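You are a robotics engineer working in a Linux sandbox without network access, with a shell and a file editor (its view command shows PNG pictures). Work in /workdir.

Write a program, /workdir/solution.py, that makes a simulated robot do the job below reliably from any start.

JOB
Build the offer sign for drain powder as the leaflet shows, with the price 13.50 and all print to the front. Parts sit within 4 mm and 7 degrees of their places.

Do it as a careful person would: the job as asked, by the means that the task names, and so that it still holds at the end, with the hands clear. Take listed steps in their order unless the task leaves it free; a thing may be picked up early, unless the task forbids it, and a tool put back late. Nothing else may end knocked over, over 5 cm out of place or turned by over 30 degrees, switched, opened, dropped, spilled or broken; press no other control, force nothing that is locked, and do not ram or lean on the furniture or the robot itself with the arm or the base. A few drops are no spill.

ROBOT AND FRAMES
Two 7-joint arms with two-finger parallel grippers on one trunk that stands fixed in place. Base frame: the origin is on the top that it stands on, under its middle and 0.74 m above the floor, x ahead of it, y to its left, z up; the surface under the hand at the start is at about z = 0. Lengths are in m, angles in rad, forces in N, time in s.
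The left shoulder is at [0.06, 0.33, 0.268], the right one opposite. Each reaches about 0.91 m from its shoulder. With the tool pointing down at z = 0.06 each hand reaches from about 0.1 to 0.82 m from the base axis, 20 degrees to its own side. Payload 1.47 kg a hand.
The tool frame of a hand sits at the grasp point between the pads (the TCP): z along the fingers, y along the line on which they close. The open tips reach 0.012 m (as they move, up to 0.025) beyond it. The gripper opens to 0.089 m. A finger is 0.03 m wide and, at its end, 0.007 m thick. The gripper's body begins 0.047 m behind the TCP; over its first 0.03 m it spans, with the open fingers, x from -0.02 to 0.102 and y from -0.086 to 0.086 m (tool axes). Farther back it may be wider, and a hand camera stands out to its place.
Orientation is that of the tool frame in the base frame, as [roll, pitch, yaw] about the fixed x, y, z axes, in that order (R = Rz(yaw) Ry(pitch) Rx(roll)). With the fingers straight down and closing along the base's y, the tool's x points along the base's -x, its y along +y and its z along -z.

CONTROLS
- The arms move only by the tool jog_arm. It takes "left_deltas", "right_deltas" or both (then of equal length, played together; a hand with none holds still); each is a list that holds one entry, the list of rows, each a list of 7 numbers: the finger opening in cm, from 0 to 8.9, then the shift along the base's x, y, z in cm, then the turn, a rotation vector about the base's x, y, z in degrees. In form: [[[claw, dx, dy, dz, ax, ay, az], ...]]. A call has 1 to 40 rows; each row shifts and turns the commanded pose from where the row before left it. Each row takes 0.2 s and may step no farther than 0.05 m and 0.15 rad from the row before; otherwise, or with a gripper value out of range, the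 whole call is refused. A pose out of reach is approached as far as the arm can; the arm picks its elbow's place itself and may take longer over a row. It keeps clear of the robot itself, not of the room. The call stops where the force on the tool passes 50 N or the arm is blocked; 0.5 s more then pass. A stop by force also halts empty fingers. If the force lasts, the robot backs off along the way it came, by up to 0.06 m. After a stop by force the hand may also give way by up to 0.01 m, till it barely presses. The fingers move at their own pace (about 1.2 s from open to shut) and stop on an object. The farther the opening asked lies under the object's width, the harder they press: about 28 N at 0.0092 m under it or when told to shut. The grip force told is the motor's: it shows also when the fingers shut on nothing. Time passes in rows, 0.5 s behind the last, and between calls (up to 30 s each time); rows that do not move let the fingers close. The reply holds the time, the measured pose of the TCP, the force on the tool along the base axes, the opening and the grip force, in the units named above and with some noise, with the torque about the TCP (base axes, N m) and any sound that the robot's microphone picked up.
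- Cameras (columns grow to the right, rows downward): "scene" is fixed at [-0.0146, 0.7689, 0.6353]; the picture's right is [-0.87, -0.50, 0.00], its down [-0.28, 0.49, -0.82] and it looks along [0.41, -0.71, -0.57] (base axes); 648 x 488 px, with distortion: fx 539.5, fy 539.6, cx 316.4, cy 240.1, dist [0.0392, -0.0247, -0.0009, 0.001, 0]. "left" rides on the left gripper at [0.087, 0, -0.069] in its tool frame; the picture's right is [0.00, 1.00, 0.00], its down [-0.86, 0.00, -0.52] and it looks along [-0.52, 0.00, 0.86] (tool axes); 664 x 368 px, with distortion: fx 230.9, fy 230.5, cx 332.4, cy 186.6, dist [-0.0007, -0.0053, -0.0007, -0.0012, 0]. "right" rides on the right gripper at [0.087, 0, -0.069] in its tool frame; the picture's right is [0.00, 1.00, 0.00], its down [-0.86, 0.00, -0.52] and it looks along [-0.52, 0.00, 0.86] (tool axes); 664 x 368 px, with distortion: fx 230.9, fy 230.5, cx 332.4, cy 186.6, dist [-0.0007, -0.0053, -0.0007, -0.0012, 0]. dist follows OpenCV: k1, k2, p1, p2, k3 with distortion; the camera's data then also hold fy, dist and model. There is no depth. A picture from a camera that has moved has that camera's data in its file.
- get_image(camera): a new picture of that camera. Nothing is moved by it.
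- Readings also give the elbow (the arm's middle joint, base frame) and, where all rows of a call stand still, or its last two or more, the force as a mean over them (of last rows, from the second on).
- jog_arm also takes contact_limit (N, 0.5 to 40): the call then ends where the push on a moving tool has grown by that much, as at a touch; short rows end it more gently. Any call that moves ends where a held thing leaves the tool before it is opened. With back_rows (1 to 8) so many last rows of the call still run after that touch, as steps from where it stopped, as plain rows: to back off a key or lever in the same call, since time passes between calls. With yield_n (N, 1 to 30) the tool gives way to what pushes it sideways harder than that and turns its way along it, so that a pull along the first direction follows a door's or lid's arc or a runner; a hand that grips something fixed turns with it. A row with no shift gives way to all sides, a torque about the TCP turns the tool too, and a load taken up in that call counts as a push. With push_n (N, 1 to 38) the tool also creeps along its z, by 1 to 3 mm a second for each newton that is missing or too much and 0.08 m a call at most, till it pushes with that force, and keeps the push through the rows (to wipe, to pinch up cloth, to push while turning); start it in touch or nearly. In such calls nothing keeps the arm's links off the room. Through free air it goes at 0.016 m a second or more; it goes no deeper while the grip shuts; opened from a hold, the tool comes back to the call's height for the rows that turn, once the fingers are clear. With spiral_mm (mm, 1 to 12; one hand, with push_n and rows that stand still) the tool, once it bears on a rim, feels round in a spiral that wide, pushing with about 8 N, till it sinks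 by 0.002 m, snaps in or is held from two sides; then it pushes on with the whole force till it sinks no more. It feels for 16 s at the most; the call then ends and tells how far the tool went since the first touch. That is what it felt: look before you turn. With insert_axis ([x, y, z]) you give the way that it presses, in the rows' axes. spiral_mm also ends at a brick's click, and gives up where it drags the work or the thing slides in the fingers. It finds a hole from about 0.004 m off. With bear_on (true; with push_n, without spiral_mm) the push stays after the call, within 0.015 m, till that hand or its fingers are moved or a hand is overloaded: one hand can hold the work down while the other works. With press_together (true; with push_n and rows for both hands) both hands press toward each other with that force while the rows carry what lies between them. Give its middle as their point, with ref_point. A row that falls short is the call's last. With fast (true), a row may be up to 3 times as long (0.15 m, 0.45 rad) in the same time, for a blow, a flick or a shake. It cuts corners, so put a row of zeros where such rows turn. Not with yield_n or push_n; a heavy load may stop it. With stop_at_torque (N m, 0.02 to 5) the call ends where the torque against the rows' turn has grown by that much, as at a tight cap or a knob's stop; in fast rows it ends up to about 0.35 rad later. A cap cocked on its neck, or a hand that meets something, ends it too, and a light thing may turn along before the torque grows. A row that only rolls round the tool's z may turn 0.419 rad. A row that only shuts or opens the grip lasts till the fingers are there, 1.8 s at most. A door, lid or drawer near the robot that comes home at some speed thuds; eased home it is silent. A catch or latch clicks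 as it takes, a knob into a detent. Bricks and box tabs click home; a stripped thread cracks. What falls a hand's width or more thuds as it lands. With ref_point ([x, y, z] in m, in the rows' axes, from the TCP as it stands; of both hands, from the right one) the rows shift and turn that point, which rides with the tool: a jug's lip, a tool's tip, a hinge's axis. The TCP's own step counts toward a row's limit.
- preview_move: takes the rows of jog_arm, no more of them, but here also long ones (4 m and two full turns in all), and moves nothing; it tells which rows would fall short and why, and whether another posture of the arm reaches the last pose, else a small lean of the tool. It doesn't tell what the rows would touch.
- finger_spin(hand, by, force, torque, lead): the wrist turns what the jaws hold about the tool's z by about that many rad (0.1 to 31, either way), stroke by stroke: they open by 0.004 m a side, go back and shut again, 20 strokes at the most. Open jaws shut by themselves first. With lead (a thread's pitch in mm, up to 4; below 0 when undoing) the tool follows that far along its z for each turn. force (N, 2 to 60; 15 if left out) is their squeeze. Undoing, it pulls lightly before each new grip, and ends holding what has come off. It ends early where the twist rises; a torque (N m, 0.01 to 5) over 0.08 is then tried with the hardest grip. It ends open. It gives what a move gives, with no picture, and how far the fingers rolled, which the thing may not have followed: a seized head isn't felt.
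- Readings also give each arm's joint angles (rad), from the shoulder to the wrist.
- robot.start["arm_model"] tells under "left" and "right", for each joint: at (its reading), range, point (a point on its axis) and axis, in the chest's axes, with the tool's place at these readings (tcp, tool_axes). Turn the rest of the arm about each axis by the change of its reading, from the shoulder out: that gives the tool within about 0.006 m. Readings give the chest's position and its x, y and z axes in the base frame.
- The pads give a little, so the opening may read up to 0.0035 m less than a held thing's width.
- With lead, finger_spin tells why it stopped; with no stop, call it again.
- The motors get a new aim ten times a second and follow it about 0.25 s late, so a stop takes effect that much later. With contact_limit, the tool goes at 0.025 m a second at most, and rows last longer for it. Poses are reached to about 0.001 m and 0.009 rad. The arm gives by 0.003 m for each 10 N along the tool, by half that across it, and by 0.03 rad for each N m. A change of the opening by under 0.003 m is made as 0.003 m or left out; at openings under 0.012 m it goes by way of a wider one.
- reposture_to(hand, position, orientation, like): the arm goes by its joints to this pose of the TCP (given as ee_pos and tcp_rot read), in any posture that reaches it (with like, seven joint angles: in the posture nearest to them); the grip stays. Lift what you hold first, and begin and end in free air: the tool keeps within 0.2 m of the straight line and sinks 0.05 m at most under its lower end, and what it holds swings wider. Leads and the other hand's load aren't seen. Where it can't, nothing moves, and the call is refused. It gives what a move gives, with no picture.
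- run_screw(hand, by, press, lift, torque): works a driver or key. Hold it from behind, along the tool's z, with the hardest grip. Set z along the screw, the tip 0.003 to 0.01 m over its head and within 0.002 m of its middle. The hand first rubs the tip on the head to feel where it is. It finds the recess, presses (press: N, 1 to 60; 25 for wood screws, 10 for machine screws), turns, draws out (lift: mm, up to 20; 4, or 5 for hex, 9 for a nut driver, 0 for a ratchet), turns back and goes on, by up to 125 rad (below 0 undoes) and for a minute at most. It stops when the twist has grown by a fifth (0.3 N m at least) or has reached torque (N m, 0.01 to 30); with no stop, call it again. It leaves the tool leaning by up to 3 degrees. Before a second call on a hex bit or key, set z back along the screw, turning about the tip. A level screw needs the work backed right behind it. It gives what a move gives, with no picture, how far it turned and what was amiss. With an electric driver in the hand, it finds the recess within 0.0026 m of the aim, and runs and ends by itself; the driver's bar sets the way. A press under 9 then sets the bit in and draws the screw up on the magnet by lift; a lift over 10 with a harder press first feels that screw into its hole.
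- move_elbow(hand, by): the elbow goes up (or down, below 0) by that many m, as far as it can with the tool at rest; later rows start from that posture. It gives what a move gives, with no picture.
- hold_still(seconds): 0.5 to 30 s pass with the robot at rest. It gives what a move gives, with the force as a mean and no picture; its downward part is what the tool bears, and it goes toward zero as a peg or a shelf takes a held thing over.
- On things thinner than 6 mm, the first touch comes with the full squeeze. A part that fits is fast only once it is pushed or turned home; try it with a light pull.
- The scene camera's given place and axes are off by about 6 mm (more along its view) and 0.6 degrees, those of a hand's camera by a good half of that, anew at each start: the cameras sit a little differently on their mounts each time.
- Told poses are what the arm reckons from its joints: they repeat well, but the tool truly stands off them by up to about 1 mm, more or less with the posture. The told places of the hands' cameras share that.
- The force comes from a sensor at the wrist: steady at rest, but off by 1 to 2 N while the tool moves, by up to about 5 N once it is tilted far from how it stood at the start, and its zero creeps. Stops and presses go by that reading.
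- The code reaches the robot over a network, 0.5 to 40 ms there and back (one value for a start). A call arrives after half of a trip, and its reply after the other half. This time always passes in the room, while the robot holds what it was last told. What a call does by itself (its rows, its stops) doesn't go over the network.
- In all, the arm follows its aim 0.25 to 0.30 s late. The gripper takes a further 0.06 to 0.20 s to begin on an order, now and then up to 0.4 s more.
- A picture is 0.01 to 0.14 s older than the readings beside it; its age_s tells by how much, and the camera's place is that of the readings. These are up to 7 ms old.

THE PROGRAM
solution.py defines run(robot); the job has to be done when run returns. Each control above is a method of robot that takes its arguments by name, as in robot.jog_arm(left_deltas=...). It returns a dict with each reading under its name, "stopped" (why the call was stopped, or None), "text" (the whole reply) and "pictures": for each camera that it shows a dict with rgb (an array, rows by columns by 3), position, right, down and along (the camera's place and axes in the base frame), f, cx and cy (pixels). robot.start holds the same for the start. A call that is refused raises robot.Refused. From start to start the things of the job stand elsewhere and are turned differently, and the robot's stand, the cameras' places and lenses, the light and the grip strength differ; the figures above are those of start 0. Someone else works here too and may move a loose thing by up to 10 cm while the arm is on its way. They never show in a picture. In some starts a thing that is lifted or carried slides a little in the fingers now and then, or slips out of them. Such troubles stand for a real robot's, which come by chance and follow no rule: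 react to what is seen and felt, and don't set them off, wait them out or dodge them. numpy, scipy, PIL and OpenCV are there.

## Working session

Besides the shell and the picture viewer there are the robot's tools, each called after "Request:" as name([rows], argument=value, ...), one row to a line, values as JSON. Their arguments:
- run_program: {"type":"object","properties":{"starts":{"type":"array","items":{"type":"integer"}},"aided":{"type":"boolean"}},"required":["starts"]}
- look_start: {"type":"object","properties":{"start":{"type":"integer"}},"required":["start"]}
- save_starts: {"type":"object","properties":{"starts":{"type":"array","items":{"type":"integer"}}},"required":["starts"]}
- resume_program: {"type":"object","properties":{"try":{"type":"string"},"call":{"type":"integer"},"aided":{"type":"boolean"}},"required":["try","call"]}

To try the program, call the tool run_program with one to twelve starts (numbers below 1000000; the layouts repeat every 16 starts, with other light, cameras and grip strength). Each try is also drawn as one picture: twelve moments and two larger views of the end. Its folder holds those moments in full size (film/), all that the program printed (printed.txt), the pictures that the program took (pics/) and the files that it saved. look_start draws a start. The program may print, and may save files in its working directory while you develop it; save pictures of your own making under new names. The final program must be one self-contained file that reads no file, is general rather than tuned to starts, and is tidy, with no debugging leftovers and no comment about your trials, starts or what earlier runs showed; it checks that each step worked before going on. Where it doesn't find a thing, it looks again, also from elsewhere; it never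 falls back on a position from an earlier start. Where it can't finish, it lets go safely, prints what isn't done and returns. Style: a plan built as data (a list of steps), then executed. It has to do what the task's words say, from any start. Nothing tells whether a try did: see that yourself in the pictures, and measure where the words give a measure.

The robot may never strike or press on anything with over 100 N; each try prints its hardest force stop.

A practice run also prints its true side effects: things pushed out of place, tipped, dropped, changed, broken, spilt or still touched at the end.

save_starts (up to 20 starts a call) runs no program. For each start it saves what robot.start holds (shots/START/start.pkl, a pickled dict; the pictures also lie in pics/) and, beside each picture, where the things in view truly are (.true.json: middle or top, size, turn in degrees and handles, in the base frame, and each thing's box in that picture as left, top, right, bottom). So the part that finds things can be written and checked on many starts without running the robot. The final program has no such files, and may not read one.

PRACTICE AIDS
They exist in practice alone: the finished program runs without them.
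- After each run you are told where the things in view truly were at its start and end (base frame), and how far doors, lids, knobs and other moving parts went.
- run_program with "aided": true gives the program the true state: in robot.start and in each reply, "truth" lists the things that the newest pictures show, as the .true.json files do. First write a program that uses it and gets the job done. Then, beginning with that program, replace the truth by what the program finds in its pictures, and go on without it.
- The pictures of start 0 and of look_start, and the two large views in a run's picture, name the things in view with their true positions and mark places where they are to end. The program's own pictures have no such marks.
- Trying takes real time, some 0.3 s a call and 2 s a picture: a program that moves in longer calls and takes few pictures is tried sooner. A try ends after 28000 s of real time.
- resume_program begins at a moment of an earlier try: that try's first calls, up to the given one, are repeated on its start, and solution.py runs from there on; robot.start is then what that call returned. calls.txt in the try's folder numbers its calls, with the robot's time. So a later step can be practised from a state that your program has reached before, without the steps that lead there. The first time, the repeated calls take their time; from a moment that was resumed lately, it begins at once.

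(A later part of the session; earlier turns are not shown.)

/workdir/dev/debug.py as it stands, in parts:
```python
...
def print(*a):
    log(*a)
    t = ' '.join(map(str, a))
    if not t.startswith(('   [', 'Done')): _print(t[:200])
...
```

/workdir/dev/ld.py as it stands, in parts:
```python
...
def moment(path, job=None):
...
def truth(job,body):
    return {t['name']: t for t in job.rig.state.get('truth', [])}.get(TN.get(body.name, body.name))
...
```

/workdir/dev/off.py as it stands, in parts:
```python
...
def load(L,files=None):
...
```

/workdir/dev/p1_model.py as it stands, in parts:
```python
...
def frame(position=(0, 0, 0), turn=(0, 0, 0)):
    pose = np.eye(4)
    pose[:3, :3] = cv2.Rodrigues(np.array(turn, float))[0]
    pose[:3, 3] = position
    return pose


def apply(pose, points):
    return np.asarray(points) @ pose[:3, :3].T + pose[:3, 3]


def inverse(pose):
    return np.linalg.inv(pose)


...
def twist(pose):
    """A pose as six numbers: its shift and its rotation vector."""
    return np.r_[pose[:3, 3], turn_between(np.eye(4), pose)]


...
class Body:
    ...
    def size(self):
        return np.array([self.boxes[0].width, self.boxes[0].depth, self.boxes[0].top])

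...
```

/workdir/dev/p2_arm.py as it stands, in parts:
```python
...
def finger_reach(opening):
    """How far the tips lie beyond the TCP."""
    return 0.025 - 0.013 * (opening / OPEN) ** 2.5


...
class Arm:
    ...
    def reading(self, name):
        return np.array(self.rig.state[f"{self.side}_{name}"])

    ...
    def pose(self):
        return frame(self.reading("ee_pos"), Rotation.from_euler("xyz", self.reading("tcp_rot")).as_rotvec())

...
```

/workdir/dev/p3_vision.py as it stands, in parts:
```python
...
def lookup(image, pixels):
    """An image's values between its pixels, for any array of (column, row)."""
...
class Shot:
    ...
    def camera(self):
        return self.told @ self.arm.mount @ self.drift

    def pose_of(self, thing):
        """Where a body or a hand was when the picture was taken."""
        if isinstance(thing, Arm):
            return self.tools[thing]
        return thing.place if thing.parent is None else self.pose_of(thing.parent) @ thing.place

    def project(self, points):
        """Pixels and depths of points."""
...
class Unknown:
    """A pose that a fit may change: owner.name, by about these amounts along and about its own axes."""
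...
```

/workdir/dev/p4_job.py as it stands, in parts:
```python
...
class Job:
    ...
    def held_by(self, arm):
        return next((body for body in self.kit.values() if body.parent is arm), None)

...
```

View /workdir/a.png

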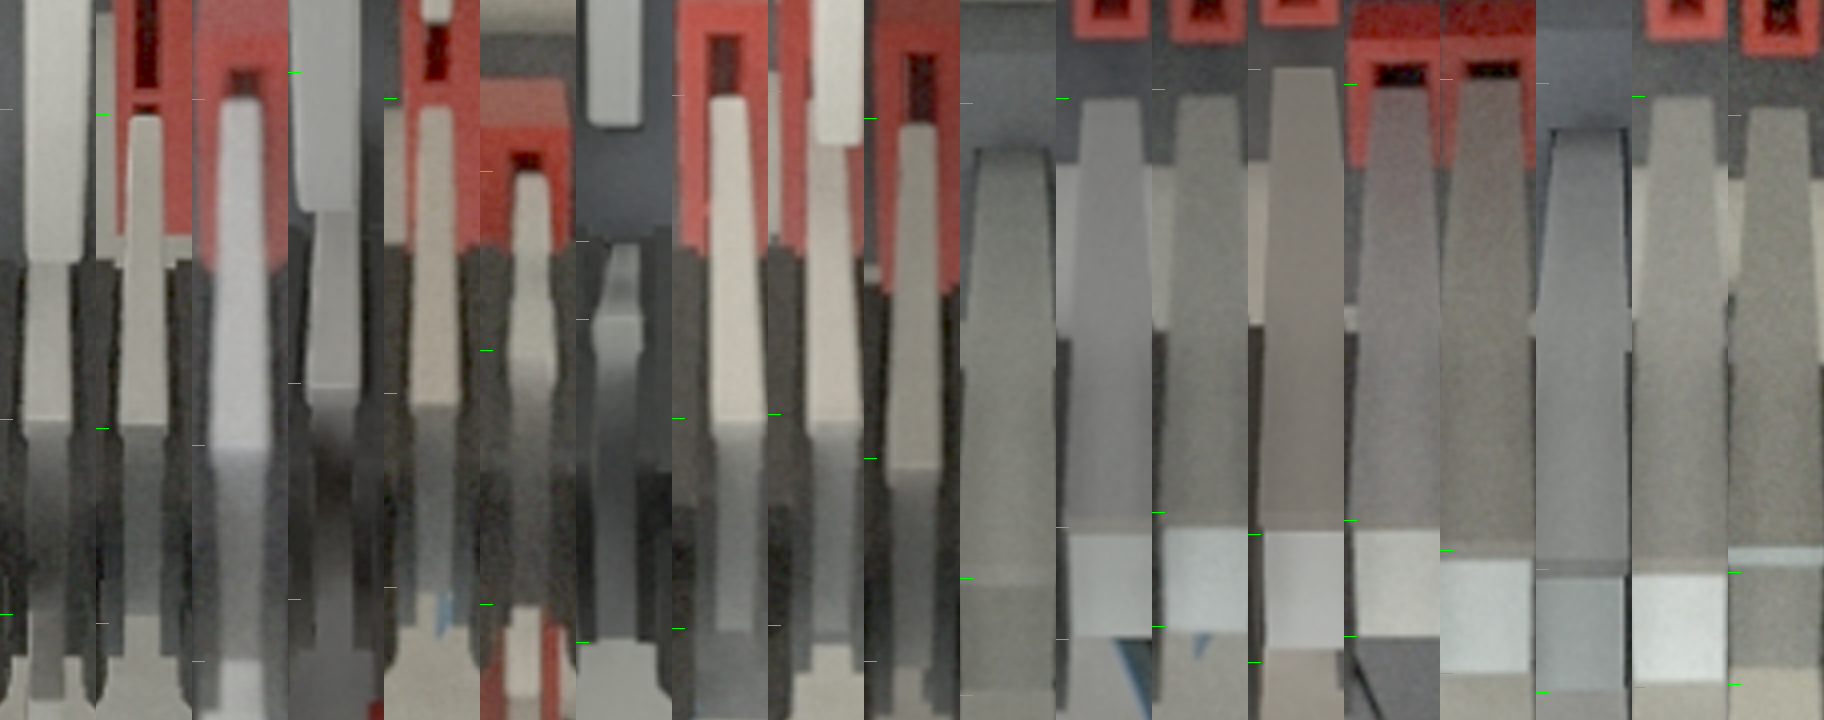

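```bash
cd /workdir; cat > dev/hv4.py <<'E'
exec(open('/workdir/dev/ld.py').read())
def likely_slide(shot, part, dbg=False):
    """How far a held part has slid down, by the steps that its corners make along its edge in a picture."""
    pose, (width, _, height) = shot.pose_of(part), part.size
    near = np.sign(apply(inverse(pose), shot.camera[:3, 3])[0]) * width / 2
    slides = np.arange(-0.002, 0.032, 0.0002)
    corners = np.array([(near, 0, 0), (near, 0, height), (-near, 0, height)]) - slides[:, None, None] * (0, 0, 1)
    columns, rows = shot.project(apply(pose, corners))[0].T
    line = np.arange(0, shot.image.shape[0], 0.25)
    middle = np.interp(line, *zip(*sorted(zip(rows[:, 0], columns[:, 0]))))
    profile = lookup(shot.image, np.stack([middle + np.array([[-1], [0], [1]]), [line] * 3], axis=-1)).mean(axis=0)
    profile = np.log(profile + 0.1)
    rise = lambda span: np.roll(profile, -span, axis=0) - np.roll(profile, span, axis=0)
    steps = np.linalg.norm(rise(5) - rise(15) / 3, axis=1)
    steps = np.log(np.maximum(steps / 0.03, 1))
    at = lambda r: np.interp(r, line, steps)
    inside = np.array([steps[(line > a + 5) & (line < b - 5)].max(initial=0) for a, b in rows[:2].T])
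    scores = at(rows[0]) * (rows[0] < rows[1]) + at(rows[1]) + 0.5 * at(rows[2]) * (rows[2] < 340) - inside - 20 * np.abs(slides)
    return slides[scores.argmax()], scores.max()
if __name__=='__main__':
    rows=pickle.load(open('/tmp/held.pkl','rb'))
    job=None; out={}
    for p,name in rows:
        job,shot=moment(p,job)
        part=job.held_by(shot.arm)
        if part is None or name=='head': continue
        t=truth(job,part)
        if not t or t['centre'][2]-t['size'][2]/2<0.02: continue
        d=(np.array(t['centre'])-apply(part.pose,(0,0,t['size'][2]/2)))
        part.place=part.place@frame((0,0,d[2]))
        P=part.place; res=[]
        for k in (0,0.003,0.012):
            part.place=P@frame((0,0,k))
            s,sc=likely_slide(shot,part); res.append((s-k)*1000)
        out.setdefault(name.split()[0],[]).append(res)
        if np.abs(res).max()>3: print(p[14:],name,np.array(res),round(sc,1),'d',d@part.pose[:3,:3]*1000,t['tilt'])
    for k,v in out.items(): print(k,len(v),np.median(v,axis=0),np.percentile(np.abs(v),80,axis=0))
E
python3 dev/hv4.py
```

```text
012_start0/s210.pkl figure 3 [29.4 28.8 -0.8] 1.8 d [ 0.7  0.8 -2.7] 0
012_start0/s296.pkl offer card [-1.8 -5.  -8.2] 3.2 d [ 1.1 -0.1  1.4] 0
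012_start0/s299.pkl offer card [ 0.2 -3.8 -6.6] 4.0 d [ 0.6 -0.1  0.6] 1
013_start5/s233.pkl figure 5 [ -0.4  -0.4 -13.4] 0.9 d [ 0.4 -0.3  0.4] 1
013_start5/s299.pkl offer card [-2.  -4.  -5.8] 4.3 d [-0.1 -0.1  0.9] 2
013_start7/s082.pkl drain powder card [-1.2 -1.2 -8.6] 2.8 d [ 0.3 -0.3 -0.3] 0
013_start7/s086.pkl drain powder card [ 0.  -3.8 -5.2] 3.6 d [ 0.4 -0.1  0.2] 0
013_start7/s090.pkl drain powder card [ 0.8 -4.2 -4.2] 2.8 d [0.7 0.1 0.8] 0
014_start11/s089.pkl drain powder card [3.2 3.2 3.2] 4.2 d [-0.  -0.3  0.2] 0
014_start6/s082.pkl drain powder card [ -1.4  -2.6 -13.4] 0.6 d [ 0.8 -0.1  1. ] 0
014_start7/s086.pkl drain powder card [-1.8 -3.4 -3.4] 4.0 d [ 0.5 -0.4 -0.3] 0
016_start11/s087.pkl drain powder card [31.4 16.2 16.2] 4.8 d [ 0.6 -0.1  0.4] 0
019_start1/s134.pkl post [3.2 3.2 3.2] 7.7 d [0.3 0.5 0.2] 0
019_start1/s322.pkl offer card [-2.  -4.2 -6.8] 4.2 d [0.2 0.  1.1] 0
019_start1/s325.pkl offer card [-1.8 -5.  -5.8] 4.0 d [-0.1 -0.2  0.3] 1
019_start1/s329.pkl offer card [-2.  -4.2 -4.2] 5.2 d [-0.5  0.4  0.8] 0
019_start1/s333.pkl offer card [-2.  -4.4 -6.6] 3.4 d [0.4 0.5 1.2] 1
019_start11/s091.pkl drain powder card [17.2 17.2 17.2] 4.6 d [ 0.8 -0.1  0.1] 0
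020_start11/s088.pkl drain powder card [30.2  1.   1. ] 3.4 d [0.2 0.4 0.9] 0
020_start11/s091.pkl drain powder card [23.8 23.8  2.6] 3.3 d [0.5 0.4 0.8] 0
020_start14/s250.pkl figure 5 [2.4 2.4 3.8] 4.0 d [-0.1  0.2  0.8] 0
020_start2/s354.pkl offer card [30.4 28.4  9.2] 3.1 d [-0.  -0.   0.7] 1
020_start2/s357.pkl offer card [30.2 28.2  6.2] 3.5 d [-0.2  0.9  0.6] 1
020_start2/s363.pkl offer card [18.  18.  15.8] 3.0 d [-0.6 -0.   0.6] 0
020_start2/s369.pkl offer card [ 3.6  3.6 -9.6] 3.0 d [-0.1 -0.4  0.7] 0
020_start2/s375.pkl offer card [26.  26.  11.8] 4.4 d [-0.4  0.2 -3.5] 1
020_start2/s378.pkl offer card [26.4 26.4  6.4] 4.3 d [-0.   0.1  0.7] 1
020_start4/s095.pkl drain powder card [3. 3. 3.] 3.8 d [ -0.4   0.4 -27. ] 0
020_start4/s098.pkl drain powder card [3.4 3.4 3.4] 4.2 d [-0.1  0.   0.3] 0
020_start4/s124.pkl post [4. 4. 4.] 4.9 d [ 0.4 -0.1  0.5] 0
020_start4/s127.pkl post [3. 3. 3.] 5.3 d [ 0.6 -0.4  0.1] 0
020_start6/s088.pkl drain powder card [  0.4   0.4 -13.8] 2.7 d [ 0.8  0.2 -0. ] 0
020_start6/s135.pkl post [3.2 3.2 3.2] 5.5 d [ 0.8 -0.  -1.8] 0
020_start6/s138.pkl post [3.8 3.8 3.8] 5.2 d [ 1.3 -0.1  0.3] 0
020_start6/s142.pkl post [3.2 3.2 3.2] 5.5 d [ 1.5 -0.7 -0.1] 0
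020_start6/s146.pkl post [3.  3.2 3.2] 5.1 d [ 1.4 -0.7 -0.4] 0
020_start8/s320.pkl offer card [5.6 5.6 5.6] 4.6 d [0.5 0.5 0.4] 0
020_start8/s323.pkl offer card [3.2 3.2 3.2] 5.4 d [0.4 0.2 1.3] 0
drain 77 [-0.8 -1.2 -1.2] [2.  2.4 2.4]
post 59 [0.4 0.4 0.4] [2. 2. 2.]
figure 48 [ 0.   0.  -0.1] [1. 1. 1.]
offer 20 [ 0.2  0.  -1. ] [19.6 19.6  8.4]
```

```bash
cd /workdir; cat > dev/hv5.py <<'E'
exec(open('/workdir/dev/ld.py').read())
rows=pickle.load(open('/tmp/held.pkl','rb'))
job=None; out={}
for p,name in rows:
    job,shot=moment(p,job)
    part=job.held_by(shot.arm)
    if part is None: continue
    t=truth(job,part)
    if not t: continue
    d=(np.array(t['centre'])-apply(part.pose,(0,0,t['size'][2]/2)))
    part.place=part.place@frame((0,0,d[2]))
    over=finger_reach(shot.arm.width)-(apply(part.place,(0,0,part.size[2]))[2])
    if '_start4' in p: print(p[14:],name,'overlap %.1f'%(over*1000),'w',shot.arm.width,shot.arm.reading('grasp_force'))
    if name.split()[0] in('post','figure'): continue
    P=part.place; res=[]
    for k in (0,0.012,0.022):
        part.place=P@frame((0,0,k))
        fit([shot],[part],[Unknown(part,'place',(1,1,15),(.3,.3,.3))],job.scene.bodies,(4,3,2,1.5))
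        res.append(-twist(inverse(P)@part.place)[2]*1000)
    out.setdefault(name.split()[0],[]).append(res)
for k,v in out.items():
    print(k,len(v)); print(np.percentile(v,[0,5,25,50,75,95,100],axis=0).T)
E
python3 dev/hv5.py
```

```text
013_start4/s074.pkl drain powder card overlap 31.3 w 0.0026 24.7
013_start4/s081.pkl drain powder card overlap 10.2 w 0.0026 25.4
013_start4/s084.pkl drain powder card overlap 10.2 w 0.0026 25.3
013_start4/s092.pkl drain powder card overlap 10.1 w 0.0026 25.2
013_start4/s095.pkl drain powder card overlap 10.0 w 0.0026 24.5
013_start4/s103.pkl drain powder card overlap 10.9 w 0.0026 26.1
013_start4/s106.pkl drain powder card overlap 11.2 w 0.0026 24.7
013_start4/s114.pkl drain powder card overlap 11.0 w 0.0026 25.0
013_start4/s117.pkl drain powder card overlap 10.8 w 0.0026 25.1
014_start4/s078.pkl drain powder card overlap 31.7 w 0.0026 25.1
014_start4/s085.pkl drain powder card overlap 31.6 w 0.0026 25.2
014_start4/s088.pkl drain powder card overlap 31.7 w 0.0026 24.7
014_start4/s107.pkl post overlap 31.4 w 0.0119 27.9
014_start4/s114.pkl post overlap 17.3 w 0.0119 27.7
014_start4/s117.pkl post overlap 17.8 w 0.0119 28.2
020_start4/s088.pkl drain powder card overlap 31.9 w 0.0026 25.3
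020_start4/s095.pkl drain powder card overlap 4.6 w 0.0026 24.9
020_start4/s098.pkl drain powder card overlap 4.9 w 0.0026 25.0
020_start4/s117.pkl post overlap 31.1 w 0.0119 27.9
020_start4/s124.pkl post overlap 31.5 w 0.0119 27.5
020_start4/s127.pkl post overlap 31.1 w 0.0119 27.6
020_start4/s156.pkl head overlap 30.4 w 0.034 27.8
020_start4/s163.pkl head overlap 27.1 w 0.034 28.4
020_start4/s184.pkl figure 1 overlap 31.8 w 0.005 26.4
020_start4/s187.pkl figure 1 overlap -3.2 w 0.0 22.4
drain 115
[[-16.4 -11.3  -4.9  -1.6   0.    0.6   1.3]
 [-28.6 -25.4 -10.1  -6.8  -3.3  -0.5   1.2]
 [-34.6 -30.5 -26.6 -17.6  -7.3  -0.4   2.2]]
head 20
[[-23.7  -1.1   0.3   0.6   0.9   3.7  45.5]
 [-25.5 -13.5 -11.8 -11.4  -9.1  -4.3  -0.3]
 [-27.5 -23.5 -22.8 -22.2 -21.9 -20.   -0.4]]
offer 26
[[-14.2 -14.1  -3.3  -2.2  -0.7  -0.4   0.6]
 [-14.3 -14.1  -3.2  -2.2  -0.7  -0.1   0.5]
 [-28.7 -27.3 -25.  -12.9  -1.3  -0.7   0.2]]
```

```bash
cd /workdir; cat runs/021_start0/solution.py | tail -40; cat dev/h3.py; cat dev/heads.txt | head -20; python3 - <<'E'
import pickle
d=pickle.load(open('/workdir/runs/021_start0/probe.pkl','rb'))
print(type(d),len(d)); 
it=list(d.items()) if isinstance(d,dict) else d
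for x in it[:3]: print(x)
E
```

```text
            self.swing(pose, self.solve(pose, [posture])[0][0])
        for pose, posture in zip(goals[::-1], postures[::-1]):
            self.swing(pose, posture)
        self.jog([[self.claw * 100] + [0] * 6])


class Rig:
    """The robot with its newest readings."""

    def __init__(self, robot):
        self.robot, self.state = robot, dict(robot.start)
        self.arms = {side: Arm(self, side) for side in ("right", "left")}

    def call(self, control, **arguments):
        reply = getattr(self.robot, control)(**arguments)
        self.state.update(reply)
        return reply

def run(robot):
    import re, time, pickle
    rig=Rig(robot); out=[]
    for a in rig.arms.values(): a.travel(a.parking,0.36)
    heads={11:(.208,-.347,71),13:(.109,-.514,-10),15:(.177,-.307,-66),5:(.216,-.392,-142),6:(.121,-.222,176)}
    t0=time.time()
    for arm in rig.arms.values():
        arm.travel(hand_down(.3,-.1 if arm.sign>0 else -.5,.33,-np.pi/2),.36)
        for L,(x,y,yaw) in heads.items():
            P=frame((x,y,0),(0,0,np.radians(yaw)))
            for pitch,shift,flip in itertools.product((-20,0,20,40,55),(0,.04,-.04),(0,np.pi)):
                hold=frame((shift,0,.034),(0,0,flip))@DOWN@frame(turn=(0,np.radians(pitch),0))
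                res=[]
                for z in (.034,.14,.25):
                    g=at_height(P@hold,z)
                    if not arm.solve(g,arm.seeds(g))[1].any(): res.append('-'); continue
                    t=robot.preview_move(**{arm.side+'_deltas':[[[float(v) for v in r] for r in arm.rows_to(g,.1,.3)]]})['text']
                    res.append('x' if 'no clear' in t else 'p' if 'short' in t else 'O')
                    if z<.1 and res[-1]=='x': res+=['?','?']; break
                out.append((L,arm.side,pitch,shift,flip,P@hold,res))
        arm.travel(arm.parking,.36)
    pickle.dump((out,{k:v for k,v in robot.start.items() if k!='pictures'}),open('probe.pkl','wb')); print(time.time()-t0)
exec(open('/workdir/dev/ld.py').read())
out,st=pickle.load(open(glob.glob('/workdir/runs/021_start0/probe.pkl')[0],'rb'))
r=FakeRobot(); r.start=st; rig=Rig(r)
from collections import defaultdict
T=defaultdict(list)
for L,side,pitch,shift,flip,g,res in out:
    mine=''.join('y' if np.isfinite(rig.arms[side].postures_for([at_height(g,z)])[1]) else 'n' for z in (.034,.14,.25))
    T[L,side,pitch].append(''.join(res)+'/'+mine)
for k,v in T.items():
    if any(x[0] in 'Op' or x[4]=='y' for x in v): print(k,' '.join(v))
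[(0, [0.133, -0.136, -63.0], [0.37, 0.211, -57.0]), (1, None, [0.176, 0.213, -99.0]), (2, [0.092, -0.155, 2.0], [0.094, -0.077, -120.0]), (3, [0.083, -0.14, 59.0], [0.19, 0.001, -103.0]), (4, [0.135, -0.16, 100.0], [0.198, 0.133, -128.0]), (5, [0.216, -0.392, -142.0], [0.205, -0.056, -94.0]), (6, [0.121, -0.222, 176.0], [0.192, 0.199, -99.0]), (7, [0.035, -0.148, 52.0], [0.224, 0.104, -102.0]), (8, [0.083, -0.141, 11.0], [0.188, 0.201, -97.0]), (9, [0.149, -0.103, 93.0], [0.155, 0.059, -72.0]), (10, [0.181, -0.197, 105.0], [0.237, 0.15, -62.0]), (11, [0.208, -0.347, 71.0], [0.119, -0.008, -74.0]), (12, [0.175, -0.185, 166.0], [0.18, 0.173, -99.0]), (13, [0.109, -0.514, -10.0], [0.209, -0.063, -88.0]), (14, [0.494, -0.15, 91.0], [0.165, 0.188, -90.0]), (15, [0.177, -0.307, -66.0], [0.298, 0.084, -111.0])]
<class 'tuple'> 2
[(11, 'right', -20, 0, 0, array([[-0.30593399, -0.94551858,  0.11135087,  0.208     ],
       [-0.88849683,  0.32556815,  0.3233864 , -0.347     ],
       [-0.34202014,  0.        , -0.93969262,  0.034     ],
       [ 0.        ,  0.        ,  0.        ,  1.        ]]), ['-', 'x', 'p']), (11, 'right', -20, 0, 3.141592653589793, array([[ 0.30593399,  0.94551858, -0.11135087,  0.208     ],
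       [ 0.88849683, -0.32556815, -0.3233864 , -0.347     ],
       [-0.34202014,  0.        , -0.93969262,  0.034     ],
       [ 0.        ,  0.        ,  0.        ,  1.        ]]), ['-', 'O', 'O']), (11, 'right', -20, 0.04, 0, array([[-0.30593399, -0.94551858,  0.11135087,  0.22102273],
       [-0.88849683,  0.32556815,  0.3233864 , -0.30917926],
       [-0.34202014,  0.        , -0.93969262,  0.034     ],
       [ 0.        ,  0.        ,  0.        ,  1.        ]]), ['-', 'p', 'p']), (11, 'right', -20, 0.04, 3.141592653589793, array([[ 0.30593399,  0.94551858, -0.11135087,  0.22102273],
       [ 0.88849683, -0.32556815, -0.3233864 , -0.30917926],
       [-0.34202014,  0.        , -0.93969262,  0.034     ],
       [ 0.        ,  0.        ,  0.        ,  1.        ]]), ['O', 'O', 'O']), (11, 'right', -20, -0.04, 0, array([[-0.30593399, -0.94551858,  0.11135087,  0.19497727],
       [-0.88849683,  0.32556815,  0.3233864 , -0.38482074],
       [-0.34202014,  0.        , -0.93969262,  0.034     ],
       [ 0.        ,  0.        ,  0.        ,  1.        ]]), ['-', 'p', 'p']), (11, 'right', -20, -0.04, 3.141592653589793, array([[ 0.30593399,  0.94551858, -0.11135087,  0.19497727],
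       [ 0.88849683, -0.32556815, -0.3233864 , -0.38482074],
       [-0.34202014,  0.        , -0.93969262,  0.034     ],
       [ 0.        ,  0.        ,  0.        ,  1.        ]]), ['-', 'x', 'O']), (11, 'right', 0, 0, 0, array([[-0.32556815, -0.94551858,  0.        ,  0.208     ],
       [-0.94551858,  0.32556815,  0.        , -0.347     ],
       [ 0.        ,  0.        , -1.        ,  0.034     ],
       [ 0.        ,  0.        ,  0.        ,  1.        ]]), ['-', 'p', 'O']), (11, 'right', 0, 0, 3.141592653589793, array([[ 0.32556815,  0.94551858,  0.        ,  0.208     ],
       [ 0.94551858, -0.32556815,  0.        , -0.347     ],
       [ 0.        ,  0.        , -1.        ,  0.034     ],
       [ 0.        ,  0.        ,  0.        ,  1.        ]]), ['-', 'O', 'O']), (11, 'right', 0, 0.04, 0, array([[-0.32556815, -0.94551858,  0.        ,  0.22102273],
       [-0.94551858,  0.32556815,  0.        , -0.30917926],
       [ 0.        ,  0.        , -1.        ,  0.034     ],
       [ 0.        ,  0.        ,  0.        ,  1.        ]]), ['-', 'p', 'O']), (11, 'right', 0, 0.04, 3.141592653589793, array([[ 0.32556815,  0.94551858,  0.        ,  0.22102273],
       [ 0.94551858, -0.32556815,  0.        , -0.30917926],
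       [ 0.        ,  0.        , -1.        ,  0.034     ],
       [ 0.        ,  0.        ,  0.        ,  1.        ]]), ['-', 'O', 'O']), (11, 'right', 0, -0.04, 0, array([[-0.32556815, -0.94551858,  0.        ,  0.19497727],
       [-0.94551858,  0.32556815,  0.        , -0.38482074],
       [ 0.        ,  0.        , -1.        ,  0.034     ],
       [ 0.        ,  0.        ,  0.        ,  1.        ]]), ['-', 'x', 'O']), (11, 'right', 0, -0.04, 3.141592653589793, array([[ 0.32556815,  0.94551858,  0.        ,  0.19497727],
       [ 0.94551858, -0.32556815,  0.        , -0.38482074],
       [ 0.        ,  0.        , -1.        ,  0.034     ],
       [ 0.        ,  0.        ,  0.        ,  1.        ]]), ['-', 'x', 'O']), (11, 'right', 20, 0, 0, array([[-0.30593399, -0.94551858, -0.11135087,  0.208     ],
       [-0.88849683,  0.32556815, -0.3233864 , -0.347     ],
       [ 0.34202014,  0.        , -0.93969262,  0.034     ],
       [ 0.        ,  0.        ,  0.        ,  1.        ]]), ['-', 'O', 'O']), (11, 'right', 20, 0, 3.141592653589793, array([[ 0.30593399,  0.94551858,  0.11135087,  0.208     ],
       [ 0.88849683, -0.32556815,  0.3233864 , -0.347     ],
       [ 0.34202014,  0.        , -0.93969262,  0.034     ],
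       [ 0.        ,  0.        ,  0.        ,  1.        ]]), ['-', 'x', 'O']), (11, 'right', 20, 0.04, 0, array([[-0.30593399, -0.94551858, -0.11135087,  0.22102273],
       [-0.88849683,  0.32556815, -0.3233864 , -0.30917926],
       [ 0.34202014,  0.        , -0.93969262,  0.034     ],
       [ 0.        ,  0.        ,  0.        ,  1.        ]]), ['O', 'O', 'O']), (11, 'right', 20, 0.04, 3.141592653589793, array([[ 0.30593399,  0.94551858,  0.11135087,  0.22102273],
       [ 0.88849683, -0.32556815,  0.3233864 , -0.30917926],
       [ 0.34202014,  0.        , -0.93969262,  0.034     ],
       [ 0.        ,  0.        ,  0.        ,  1.        ]]), ['-', 'O', 'O']), (11, 'right', 20, -0.04, 0, array([[-0.30593399, -0.94551858, -0.11135087,  0.19497727],
       [-0.88849683,  0.32556815, -0.3233864 , -0.38482074],
       [ 0.34202014,  0.        , -0.93969262,  0.034     ],
       [ 0.        ,  0.        ,  0.        ,  1.        ]]), ['-', 'O', 'O']), (11, 'right', 20, -0.04, 3.141592653589793, array([[ 0.30593399,  0.94551858,  0.11135087,  0.19497727],
       [ 0.88849683, -0.32556815,  0.3233864 , -0.38482074],
       [ 0.34202014,  0.        , -0.93969262,  0.034     ],
       [ 0.        ,  0.        ,  0.        ,  1.        ]]), ['-', 'O', 'O']), (11, 'right', 40, 0, 0, array([[-0.24939968, -0.94551858, -0.20927118,  0.208     ],
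       [-0.72430925,  0.32556815, -0.60776763, -0.347     ],
       [ 0.64278761,  0.        , -0.76604444,  0.034     ],
       [ 0.        ,  0.        ,  0.        ,  1.        ]]), ['O', 'O', 'O']), (11, 'right', 40, 0, 3.141592653589793, array([[ 0.24939968,  0.94551858,  0.20927118,  0.208     ],
       [ 0.72430925, -0.32556815,  0.60776763, -0.347     ],
       [ 0.64278761,  0.        , -0.76604444,  0.034     ],
       [ 0.        ,  0.        ,  0.        ,  1.        ]]), ['x', '?', '?']), (11, 'right', 40, 0.04, 0, array([[-0.24939968, -0.94551858, -0.20927118,  0.22102273],
       [-0.72430925,  0.32556815, -0.60776763, -0.30917926],
       [ 0.64278761,  0.        , -0.76604444,  0.034     ],
       [ 0.        ,  0.        ,  0.        ,  1.        ]]), ['O', 'O', 'O']), (11, 'right', 40, 0.04, 3.141592653589793, array([[ 0.24939968,  0.94551858,  0.20927118,  0.22102273],
       [ 0.72430925, -0.32556815,  0.60776763, -0.30917926],
       [ 0.64278761,  0.        , -0.76604444,  0.034     ],
       [ 0.        ,  0.        ,  0.        ,  1.        ]]), ['-', 'O', 'O']), (11, 'right', 40, -0.04, 0, array([[-0.24939968, -0.94551858, -0.20927118,  0.19497727],
       [-0.72430925,  0.32556815, -0.60776763, -0.38482074],
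       [ 0.64278761,  0.        , -0.76604444,  0.034     ],
       [ 0.        ,  0.        ,  0.        ,  1.        ]]), ['x', '?', '?']), (11, 'right', 40, -0.04, 3.141592653589793, array([[ 0.24939968,  0.94551858,  0.20927118,  0.19497727],
       [ 0.72430925, -0.32556815,  0.60776763, -0.38482074],
       [ 0.64278761,  0.        , -0.76604444,  0.034     ],
       [ 0.        ,  0.        ,  0.        ,  1.        ]]), ['x', '?', '?']), (11, 'right', 55, 0, 0, array([[-0.18673822, -0.94551858, -0.26668982,  0.208     ],
       [-0.54232718,  0.32556815, -0.77452347, -0.347     ],
       [ 0.81915204,  0.        , -0.57357644,  0.034     ],
       [ 0.        ,  0.        ,  0.        ,  1.        ]]), ['O', 'O', 'O']), (11, 'right', 55, 0, 3.141592653589793, array([[ 0.18673822,  0.94551858,  0.26668982,  0.208     ],
       [ 0.54232718, -0.32556815,  0.77452347, -0.347     ],
       [ 0.81915204,  0.        , -0.57357644,  0.034     ],
       [ 0.        ,  0.        ,  0.        ,  1.        ]]), ['x', '?', '?']), (11, 'right', 55, 0.04, 0, array([[-0.18673822, -0.94551858, -0.26668982,  0.22102273],
       [-0.54232718,  0.32556815, -0.77452347, -0.30917926],
       [ 0.81915204,  0.        , -0.57357644,  0.034     ],
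       [ 0.        ,  0.        ,  0.        ,  1.        ]]), ['O', 'O', 'O']), (11, 'right', 55, 0.04, 3.141592653589793, array([[ 0.18673822,  0.94551858,  0.26668982,  0.22102273],
       [ 0.54232718, -0.32556815,  0.77452347, -0.30917926],
       [ 0.81915204,  0.        , -0.57357644,  0.034     ],
       [ 0.        ,  0.        ,  0.        ,  1.        ]]), ['x', '?', '?']), (11, 'right', 55, -0.04, 0, array([[-0.18673822, -0.94551858, -0.26668982,  0.19497727],
       [-0.54232718,  0.32556815, -0.77452347, -0.38482074],
       [ 0.81915204,  0.        , -0.57357644,  0.034     ],
       [ 0.        ,  0.        ,  0.        ,  1.        ]]), ['x', '?', '?']), (11, 'right', 55, -0.04, 3.141592653589793, array([[ 0.18673822,  0.94551858,  0.26668982,  0.19497727],
       [ 0.54232718, -0.32556815,  0.77452347, -0.38482074],
       [ 0.81915204,  0.        , -0.57357644,  0.034     ],
       [ 0.        ,  0.        ,  0.        ,  1.        ]]), ['O', 'O', 'O']), (13, 'right', -20, 0, 0, array([[-0.92541658,  0.17364818,  0.33682409,  0.109     ],
       [ 0.16317591,  0.98480775, -0.05939117, -0.514     ],
       [-0.34202014,  0.        , -0.93969262,  0.034     ],
       [ 0.        ,  0.        ,  0.        ,  1.        ]]), ['-', 'p', 'p']), (13, 'right', -20, 0, 3.141592653589793, array([[ 0.92541658, -0.17364818, -0.33682409,  0.109     ],
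       [-0.16317591, -0.98480775,  0.05939117, -0.514     ],
       [-0.34202014,  0.        , -0.93969262,  0.034     ],
       [ 0.        ,  0.        ,  0.        ,  1.        ]]), ['O', 'O', 'O']), (13, 'right', -20, 0.04, 0, array([[-0.92541658,  0.17364818,  0.33682409,  0.14839231],
       [ 0.16317591,  0.98480775, -0.05939117, -0.52094593],
       [-0.34202014,  0.        , -0.93969262,  0.034     ],
       [ 0.        ,  0.        ,  0.        ,  1.        ]]), ['-', 'p', 'O']), (13, 'right', -20, 0.04, 3.141592653589793, array([[ 0.92541658, -0.17364818, -0.33682409,  0.14839231],
       [-0.16317591, -0.98480775,  0.05939117, -0.52094593],
       [-0.34202014,  0.        , -0.93969262,  0.034     ],
       [ 0.        ,  0.        ,  0.        ,  1.        ]]), ['O', 'O', 'O']), (13, 'right', -20, -0.04, 0, array([[-0.92541658,  0.17364818,  0.33682409,  0.06960769],
       [ 0.16317591,  0.98480775, -0.05939117, -0.50705407],
       [-0.34202014,  0.        , -0.93969262,  0.034     ],
       [ 0.        ,  0.        ,  0.        ,  1.        ]]), ['-', 'p', 'p']), (13, 'right', -20, -0.04, 3.141592653589793, array([[ 0.92541658, -0.17364818, -0.33682409,  0.06960769],
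       [-0.16317591, -0.98480775,  0.05939117, -0.50705407],
       [-0.34202014,  0.        , -0.93969262,  0.034     ],
       [ 0.        ,  0.        ,  0.        ,  1.        ]]), ['O', 'O', 'O']), (13, 'right', 0, 0, 0, array([[-0.98480775,  0.17364818,  0.        ,  0.109     ],
       [ 0.17364818,  0.98480775,  0.        , -0.514     ],
       [ 0.        ,  0.        , -1.        ,  0.034     ],
       [ 0.        ,  0.        ,  0.        ,  1.        ]]), ['-', 'p', 'O']), (13, 'right', 0, 0, 3.141592653589793, array([[ 0.98480775, -0.17364818,  0.        ,  0.109     ],
       [-0.17364818, -0.98480775,  0.        , -0.514     ],
       [ 0.        ,  0.        , -1.        ,  0.034     ],
       [ 0.        ,  0.        ,  0.        ,  1.        ]]), ['-', 'O', 'O']), (13, 'right', 0, 0.04, 0, array([[-0.98480775,  0.17364818,  0.        ,  0.14839231],
       [ 0.17364818,  0.98480775,  0.        , -0.52094593],
       [ 0.        ,  0.        , -1.        ,  0.034     ],
       [ 0.        ,  0.        ,  0.        ,  1.        ]]), ['p', 'O', 'O']), (13, 'right', 0, 0.04, 3.141592653589793, array([[ 0.98480775, -0.17364818,  0.        ,  0.14839231],
< truncated lines 171-857 >
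...   ]]), ['p', 'p', 'x']), (5, 'left', 55, -0.04, 0, array([[ 0.4519844 ,  0.61566148,  0.64550062,  0.24752043],
       [ 0.35312892, -0.78801075,  0.50432036, -0.36737354],
       [ 0.81915204,  0.        , -0.57357644,  0.034     ],
       [ 0.        ,  0.        ,  0.        ,  1.        ]]), ['-', '-', '-']), (5, 'left', 55, -0.04, 3.141592653589793, array([[-0.4519844 , -0.61566148, -0.64550062,  0.24752043],
       [-0.35312892,  0.78801075, -0.50432036, -0.36737354],
       [ 0.81915204,  0.        , -0.57357644,  0.034     ],
       [ 0.        ,  0.        ,  0.        ,  1.        ]]), ['p', 'p', 'p']), (6, 'left', -20, 0, 0, array([[ 0.93740358, -0.06975647, -0.341187  ,  0.121     ],
       [-0.06554964, -0.99756405,  0.02385812, -0.222     ],
       [-0.34202014,  0.        , -0.93969262,  0.034     ],
       [ 0.        ,  0.        ,  0.        ,  1.        ]]), ['x', '?', '?']), (6, 'left', -20, 0, 3.141592653589793, array([[-0.93740358,  0.06975647,  0.341187  ,  0.121     ],
       [ 0.06554964,  0.99756405, -0.02385812, -0.222     ],
       [-0.34202014,  0.        , -0.93969262,  0.034     ],
       [ 0.        ,  0.        ,  0.        ,  1.        ]]), ['x', '?', '?']), (6, 'left', -20, 0.04, 0, array([[ 0.93740358, -0.06975647, -0.341187  ,  0.08109744],
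       [-0.06554964, -0.99756405,  0.02385812, -0.21920974],
       [-0.34202014,  0.        , -0.93969262,  0.034     ],
       [ 0.        ,  0.        ,  0.        ,  1.        ]]), ['x', '?', '?']), (6, 'left', -20, 0.04, 3.141592653589793, array([[-0.93740358,  0.06975647,  0.341187  ,  0.08109744],
       [ 0.06554964,  0.99756405, -0.02385812, -0.21920974],
       [-0.34202014,  0.        , -0.93969262,  0.034     ],
       [ 0.        ,  0.        ,  0.        ,  1.        ]]), ['x', '?', '?']), (6, 'left', -20, -0.04, 0, array([[ 0.93740358, -0.06975647, -0.341187  ,  0.16090256],
       [-0.06554964, -0.99756405,  0.02385812, -0.22479026],
       [-0.34202014,  0.        , -0.93969262,  0.034     ],
       [ 0.        ,  0.        ,  0.        ,  1.        ]]), ['O', 'O', 'O']), (6, 'left', -20, -0.04, 3.141592653589793, array([[-0.93740358,  0.06975647,  0.341187  ,  0.16090256],
       [ 0.06554964,  0.99756405, -0.02385812, -0.22479026],
       [-0.34202014,  0.        , -0.93969262,  0.034     ],
       [ 0.        ,  0.        ,  0.        ,  1.        ]]), ['x', '?', '?']), (6, 'left', 0, 0, 0, array([[ 0.99756405, -0.06975647,  0.        ,  0.121     ],
       [-0.06975647, -0.99756405,  0.        , -0.222     ],
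       [ 0.        ,  0.        , -1.        ,  0.034     ],
       [ 0.        ,  0.        ,  0.        ,  1.        ]]), ['x', '?', '?']), (6, 'left', 0, 0, 3.141592653589793, array([[-0.99756405,  0.06975647,  0.        ,  0.121     ],
       [ 0.06975647,  0.99756405,  0.        , -0.222     ],
       [ 0.        ,  0.        , -1.        ,  0.034     ],
       [ 0.        ,  0.        ,  0.        ,  1.        ]]), ['x', '?', '?']), (6, 'left', 0, 0.04, 0, array([[ 0.99756405, -0.06975647,  0.        ,  0.08109744],
       [-0.06975647, -0.99756405,  0.        , -0.21920974],
       [ 0.        ,  0.        , -1.        ,  0.034     ],
       [ 0.        ,  0.        ,  0.        ,  1.        ]]), ['x', '?', '?']), (6, 'left', 0, 0.04, 3.141592653589793, array([[-0.99756405,  0.06975647,  0.        ,  0.08109744],
       [ 0.06975647,  0.99756405,  0.        , -0.21920974],
       [ 0.        ,  0.        , -1.        ,  0.034     ],
       [ 0.        ,  0.        ,  0.        ,  1.        ]]), ['x', '?', '?']), (6, 'left', 0, -0.04, 0, array([[ 0.99756405, -0.06975647,  0.        ,  0.16090256],
       [-0.06975647, -0.99756405,  0.        , -0.22479026],
       [ 0.        ,  0.        , -1.        ,  0.034     ],
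       [ 0.        ,  0.        ,  0.        ,  1.        ]]), ['O', 'O', 'O']), (6, 'left', 0, -0.04, 3.141592653589793, array([[-0.99756405,  0.06975647,  0.        ,  0.16090256],
       [ 0.06975647,  0.99756405,  0.        , -0.22479026],
       [ 0.        ,  0.        , -1.        ,  0.034     ],
       [ 0.        ,  0.        ,  0.        ,  1.        ]]), ['p', 'p', 'p']), (6, 'left', 20, 0, 0, array([[ 0.93740358, -0.06975647,  0.341187  ,  0.121     ],
       [-0.06554964, -0.99756405, -0.02385812, -0.222     ],
       [ 0.34202014,  0.        , -0.93969262,  0.034     ],
       [ 0.        ,  0.        ,  0.        ,  1.        ]]), ['x', '?', '?']), (6, 'left', 20, 0, 3.141592653589793, array([[-0.93740358,  0.06975647, -0.341187  ,  0.121     ],
       [ 0.06554964,  0.99756405,  0.02385812, -0.222     ],
       [ 0.34202014,  0.        , -0.93969262,  0.034     ],
       [ 0.        ,  0.        ,  0.        ,  1.        ]]), ['x', '?', '?']), (6, 'left', 20, 0.04, 0, array([[ 0.93740358, -0.06975647,  0.341187  ,  0.08109744],
       [-0.06554964, -0.99756405, -0.02385812, -0.21920974],
       [ 0.34202014,  0.        , -0.93969262,  0.034     ],
       [ 0.        ,  0.        ,  0.        ,  1.        ]]), ['x', '?', '?']), (6, 'left', 20, 0.04, 3.141592653589793, array([[-0.93740358,  0.06975647, -0.341187  ,  0.08109744],
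       [ 0.06554964,  0.99756405,  0.02385812, -0.21920974],
       [ 0.34202014,  0.        , -0.93969262,  0.034     ],
       [ 0.        ,  0.        ,  0.        ,  1.        ]]), ['x', '?', '?']), (6, 'left', 20, -0.04, 0, array([[ 0.93740358, -0.06975647,  0.341187  ,  0.16090256],
       [-0.06554964, -0.99756405, -0.02385812, -0.22479026],
       [ 0.34202014,  0.        , -0.93969262,  0.034     ],
       [ 0.        ,  0.        ,  0.        ,  1.        ]]), ['x', '?', '?']), (6, 'left', 20, -0.04, 3.141592653589793, array([[-0.93740358,  0.06975647, -0.341187  ,  0.16090256],
       [ 0.06554964,  0.99756405,  0.02385812, -0.22479026],
       [ 0.34202014,  0.        , -0.93969262,  0.034     ],
       [ 0.        ,  0.        ,  0.        ,  1.        ]]), ['p', 'p', 'p']), (6, 'left', 40, 0, 0, array([[ 0.7641784 , -0.06975647,  0.64122181,  0.121     ],
       [-0.05343656, -0.99756405, -0.0448386 , -0.222     ],
       [ 0.64278761,  0.        , -0.76604444,  0.034     ],
       [ 0.        ,  0.        ,  0.        ,  1.        ]]), ['x', '?', '?']), (6, 'left', 40, 0, 3.141592653589793, array([[-0.7641784 ,  0.06975647, -0.64122181,  0.121     ],
       [ 0.05343656,  0.99756405,  0.0448386 , -0.222     ],
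       [ 0.64278761,  0.        , -0.76604444,  0.034     ],
       [ 0.        ,  0.        ,  0.        ,  1.        ]]), ['x', '?', '?']), (6, 'left', 40, 0.04, 0, array([[ 0.7641784 , -0.06975647,  0.64122181,  0.08109744],
       [-0.05343656, -0.99756405, -0.0448386 , -0.21920974],
       [ 0.64278761,  0.        , -0.76604444,  0.034     ],
       [ 0.        ,  0.        ,  0.        ,  1.        ]]), ['x', '?', '?']), (6, 'left', 40, 0.04, 3.141592653589793, array([[-0.7641784 ,  0.06975647, -0.64122181,  0.08109744],
       [ 0.05343656,  0.99756405,  0.0448386 , -0.21920974],
       [ 0.64278761,  0.        , -0.76604444,  0.034     ],
       [ 0.        ,  0.        ,  0.        ,  1.        ]]), ['x', '?', '?']), (6, 'left', 40, -0.04, 0, array([[ 0.7641784 , -0.06975647,  0.64122181,  0.16090256],
       [-0.05343656, -0.99756405, -0.0448386 , -0.22479026],
       [ 0.64278761,  0.        , -0.76604444,  0.034     ],
       [ 0.        ,  0.        ,  0.        ,  1.        ]]), ['x', '?', '?']), (6, 'left', 40, -0.04, 3.141592653589793, array([[-0.7641784 ,  0.06975647, -0.64122181,  0.16090256],
       [ 0.05343656,  0.99756405,  0.0448386 , -0.22479026],
       [ 0.64278761,  0.        , -0.76604444,  0.034     ],
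       [ 0.        ,  0.        ,  0.        ,  1.        ]]), ['p', 'p', 'p']), (6, 'left', 55, 0, 0, array([[ 0.57217923, -0.06975647,  0.81715663,  0.121     ],
       [-0.04001067, -0.99756405, -0.05714116, -0.222     ],
       [ 0.81915204,  0.        , -0.57357644,  0.034     ],
       [ 0.        ,  0.        ,  0.        ,  1.        ]]), ['x', '?', '?']), (6, 'left', 55, 0, 3.141592653589793, array([[-0.57217923,  0.06975647, -0.81715663,  0.121     ],
       [ 0.04001067,  0.99756405,  0.05714116, -0.222     ],
       [ 0.81915204,  0.        , -0.57357644,  0.034     ],
       [ 0.        ,  0.        ,  0.        ,  1.        ]]), ['x', '?', '?']), (6, 'left', 55, 0.04, 0, array([[ 0.57217923, -0.06975647,  0.81715663,  0.08109744],
       [-0.04001067, -0.99756405, -0.05714116, -0.21920974],
       [ 0.81915204,  0.        , -0.57357644,  0.034     ],
       [ 0.        ,  0.        ,  0.        ,  1.        ]]), ['x', '?', '?']), (6, 'left', 55, 0.04, 3.141592653589793, array([[-0.57217923,  0.06975647, -0.81715663,  0.08109744],
       [ 0.04001067,  0.99756405,  0.05714116, -0.21920974],
       [ 0.81915204,  0.        , -0.57357644,  0.034     ],
       [ 0.        ,  0.        ,  0.        ,  1.        ]]), ['x', '?', '?']), (6, 'left', 55, -0.04, 0, array([[ 0.57217923, -0.06975647,  0.81715663,  0.16090256],
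       [-0.04001067, -0.99756405, -0.05714116, -0.22479026],
       [ 0.81915204,  0.        , -0.57357644,  0.034     ],
       [ 0.        ,  0.        ,  0.        ,  1.        ]]), ['x', '?', '?']), (6, 'left', 55, -0.04, 3.141592653589793, array([[-0.57217923,  0.06975647, -0.81715663,  0.16090256],
       [ 0.04001067,  0.99756405,  0.05714116, -0.22479026],
       [ 0.81915204,  0.        , -0.57357644,  0.034     ],
       [ 0.        ,  0.        ,  0.        ,  1.        ]]), ['p', 'p', 'p'])]
{'stopped': None, 'text': 't: 0.0\nleft_ee_pos: [0.3958, 0.3812, 0.3147]\nleft_tcp_rot: [-3.14, -0.002, -3.14]\nleft_wrist_force: [0.0, 0.0, 0.0]\nleft_wrist_torque: [0.0, 0.0, 0.0]\nleft_gripper_width: 0.0889\nleft_grasp_force: 0.0\nleft_joint angles: [-0.691, -0.527, 0.417, 2.236, 0.209, 1.403, 2.782]\nleft_elbow: [-0.0081, 0.2459, 0.545]\nright_ee_pos: [0.4623, 0.023, 0.2757]\nright_tcp_rot: [3.142, 0.0, -3.142]\nright_wrist_force: [0.0, 0.0, 0.0]\nright_wrist_torque: [0.0, 0.0, 0.0]\nright_gripper_width: 0.0889\nright_grasp_force: 0.0\nright_joint angles: [0.565, 0.201, 0.173, 1.66, -0.037, 1.285, -2.395]\nright_elbow: [0.1469, -0.2639, 0.545]\nchest position: [0.0, 0.0, 0.268]\nchest axes: [[1.0, -0.0002, 0.0], [0.0002, 1.0, 0.0], [0.0, 0.0, 1.0]]', 't': 0.0, 'left_ee_pos': [0.3958, 0.3812, 0.3147], 'left_tcp_rot': [-3.14, -0.002, -3.14], 'left_wrist_force': [0.0, 0.0, 0.0], 'left_wrist_torque': [0.0, 0.0, 0.0], 'left_gripper_width': 0.0889, 'left_grasp_force': 0.0, 'left_joint angles': [-0.691, -0.527, 0.417, 2.236, 0.209, 1.403, 2.782], 'left_elbow': [-0.0081, 0.2459, 0.545], 'right_ee_pos': [0.4623, 0.023, 0.2757], 'right_tcp_rot': [3.142, 0.0, -3.142], 'right_wrist_force': [0.0, 0.0, 0.0], 'right_wrist_torque': [0.0, 0.0, 0.0], 'right_gripper_width': 0.0889, 'right_grasp_force':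 0.0, 'right_joint angles': [0.565, 0.201, 0.173, 1.66, -0.037, 1.285, -2.395], 'right_elbow': [0.1469, -0.2639, 0.545], 'chest position': [0.0, 0.0, 0.268], 'chest axes': [[1.0, -0.0002, 0.0], [0.0002, 1.0, 0.0], [0.0, 0.0, 1.0]], 'truth': [{'name': 'sign post', 'centre': [0.37, 0.211, 0.066], 'size': [0.02, 0.012, 0.12], 'yaw': -57.0, 'tilt': 0, 'foot_top_z': [0.006, 0.126]}, {'name': 'sign head', 'centre': [0.133, -0.136, 0.02], 'size': [0.172, 0.034, 0.04], 'yaw': -63.0, 'tilt': 0, 'foot_top_z': [0.0, 0.04]}, {'name': 'figure one tile', 'centre': [0.403, 0.403, 0.038], 'size': [0.034, 0.005, 0.066], 'yaw': -68.0, 'tilt': 0, 'foot_top_z': [0.005, 0.071]}, {'name': 'figure three tile', 'centre': [0.382, 0.453, 0.038], 'size': [0.034, 0.005, 0.066], 'yaw': -68.0, 'tilt': 0, 'foot_top_z': [0.005, 0.071]}, {'name': 'figure five tile', 'centre': [0.307, 0.451, 0.038], 'size': [0.034, 0.005, 0.066], 'yaw': -68.0, 'tilt': 0, 'foot_top_z': [0.005, 0.071]}, {'name': 'figure zero tile', 'centre': [0.369, 0.301, 0.038], 'size': [0.034, 0.005, 0.066], 'yaw': -68.0, 'tilt': 0, 'foot_top_z': [0.005, 0.071]}, {'name': 'offer card', 'centre': [0.465, -0.199, 0.067], 'size': [0.16, 0.003, 0.125], 'yaw': -80.0, 'tilt': 0, 'foot_top_z': [0.004, 0.129]}, {'name': 'drain powder card', 'centre': [0.381, -0.123, 0.036], 'size': [0.1, 0.003, 0.052], 'yaw': -80.0, 'tilt': 0, 'foot_top_z': [0.01, 0.062]}, {'name': 'leaflet', 'centre': [0.627, 0.025, 0.133], 'size': [0.42, 0.193, 0.265], 'yaw': -86.0, 'tilt': 0, 'foot_top_z': [0.0, 0.265]}, {'name': 'figure seven tile', 'centre': [0.424, 0.353, 0.038], 'size': [0.034, 0.005, 0.066], 'yaw': -68.0, 'tilt': 0, 'foot_top_z': [0.005, 0.071]}, {'name': 'figure two tile', 'centre': [0.349, 0.351, 0.038], 'size': [0.034, 0.005, 0.066], 'yaw': -68.0, 'tilt':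 0, 'foot_top_z': [0.005, 0.071]}, {'name': 'figure eight tile', 'centre': [0.328, 0.401, 0.038], 'size': [0.034, 0.005, 0.066], 'yaw': -68.0, 'tilt': 0, 'foot_top_z': [0.005, 0.071]}, {'name': 'sign base', 'centre': [0.32, 0.05, 0.021], 'size': [0.16, 0.11, 0.042], 'yaw': -90.0, 'tilt': 0, 'foot_top_z': [0.0, 0.042]}, {'name': 'figure holder', 'centre': [0.371, 0.389, 0.009], 'size': [0.215, 0.1, 0.018], 'yaw': -68.0, 'tilt': 0, 'foot_top_z': [0.0, 0.018]}, {'name': 'card holder', 'centre': [0.425, -0.176, 0.011], 'size': [0.245, 0.1, 0.022], 'yaw': -80.0, 'tilt': 0, 'foot_top_z': [0.0, 0.022]}, {'name': 'post holder', 'centre': [0.37, 0.211, 0.015], 'size': [0.06, 0.06, 0.03], 'yaw': -57.0, 'tilt': 0, 'foot_top_z': [0.0, 0.03]}], 'arm_model': {'left': {'at': [-0.69063, -0.52796, 0.41713, 2.23507, 0.20979, 1.40255, 2.78188], 'range': [[-3.05433, 3.05433], [-2.02458, 2.05949], [-3.05433, 3.05433], [-0.05236, 3.15905], [-3.05433, 3.05433], [-1.65806, 3.10669], [-3.05433, 3.05433]], 'point': [[0.06, 0.33, 0.0], [0.06, 0.33, 0.0], [-0.0538, 0.236, 0.2531], [-0.0083, 0.246, 0.2773], [0.3252, 0.3548, 0.2939], [0.3252, 0.3548, 0.2939], [0.3961, 0.3814, 0.1967]], 'axis': [[0.0, 0.0, -1.0], [-0.637, 0.7708, 0.0], [0.3883, 0.3209, -0.8639], [-0.3127, 0.9277, 0.2041], [-0.9219, -0.3481, 0.1699], [-0.3534, 0.9355, -0.0011], [0.002, 0.0019, 1.0]], 'slides': [False, False, False, False, False, False, False], 'tcp': [0.3958, 0.3811, 0.0469], 'tool_axes': [[-1.0, -0.0015, 0.002], [-0.0015, 1.0, -0.0019], [-0.002, -0.0019, -1.0]]}, 'right': {'at': [0.56531, 0.20036, 0.17349, 1.65963, -0.03595, 1.28491, -2.39546], 'range': [[-3.05433, 3.05433], [-2.02458, 2.05949], [-3.05433, 3.05433], [-0.05236, 3.15905], [-3.05433, 3.05433], [-1.65806, 3.10669], [-3.05433, 3.05433]], 'point': [[0.06, -0.33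, 0.0], [0.06, -0.33, 0.0], [0.1093, -0.2988, 0.2872], [0.1472, -0.264, 0.2769], [0.4066, -0.0283, 0.2545], [0.4066, -0.0283, 0.2545], [0.4624, 0.0232, 0.1575]], 'axis': [[0.0, 0.0, 1.0], [-0.5356, 0.8445, 0.0], [0.1681, 0.1066, 0.98], [-0.6705, 0.7411, 0.0344], [0.7049, 0.6508, -0.2822], [-0.6784, 0.7347, -0.0001], [-0.0001, -0.0003, -1.0]], 'slides': [False, False, False, False, False, False, False], 'tcp': [0.4624, 0.0232, 0.0077], 'tool_axes': [[-1.0, 0.0006, 0.0001], [0.0006, 1.0, -0.0003], [-0.0001, -0.0003, -1.0]]}}}
```

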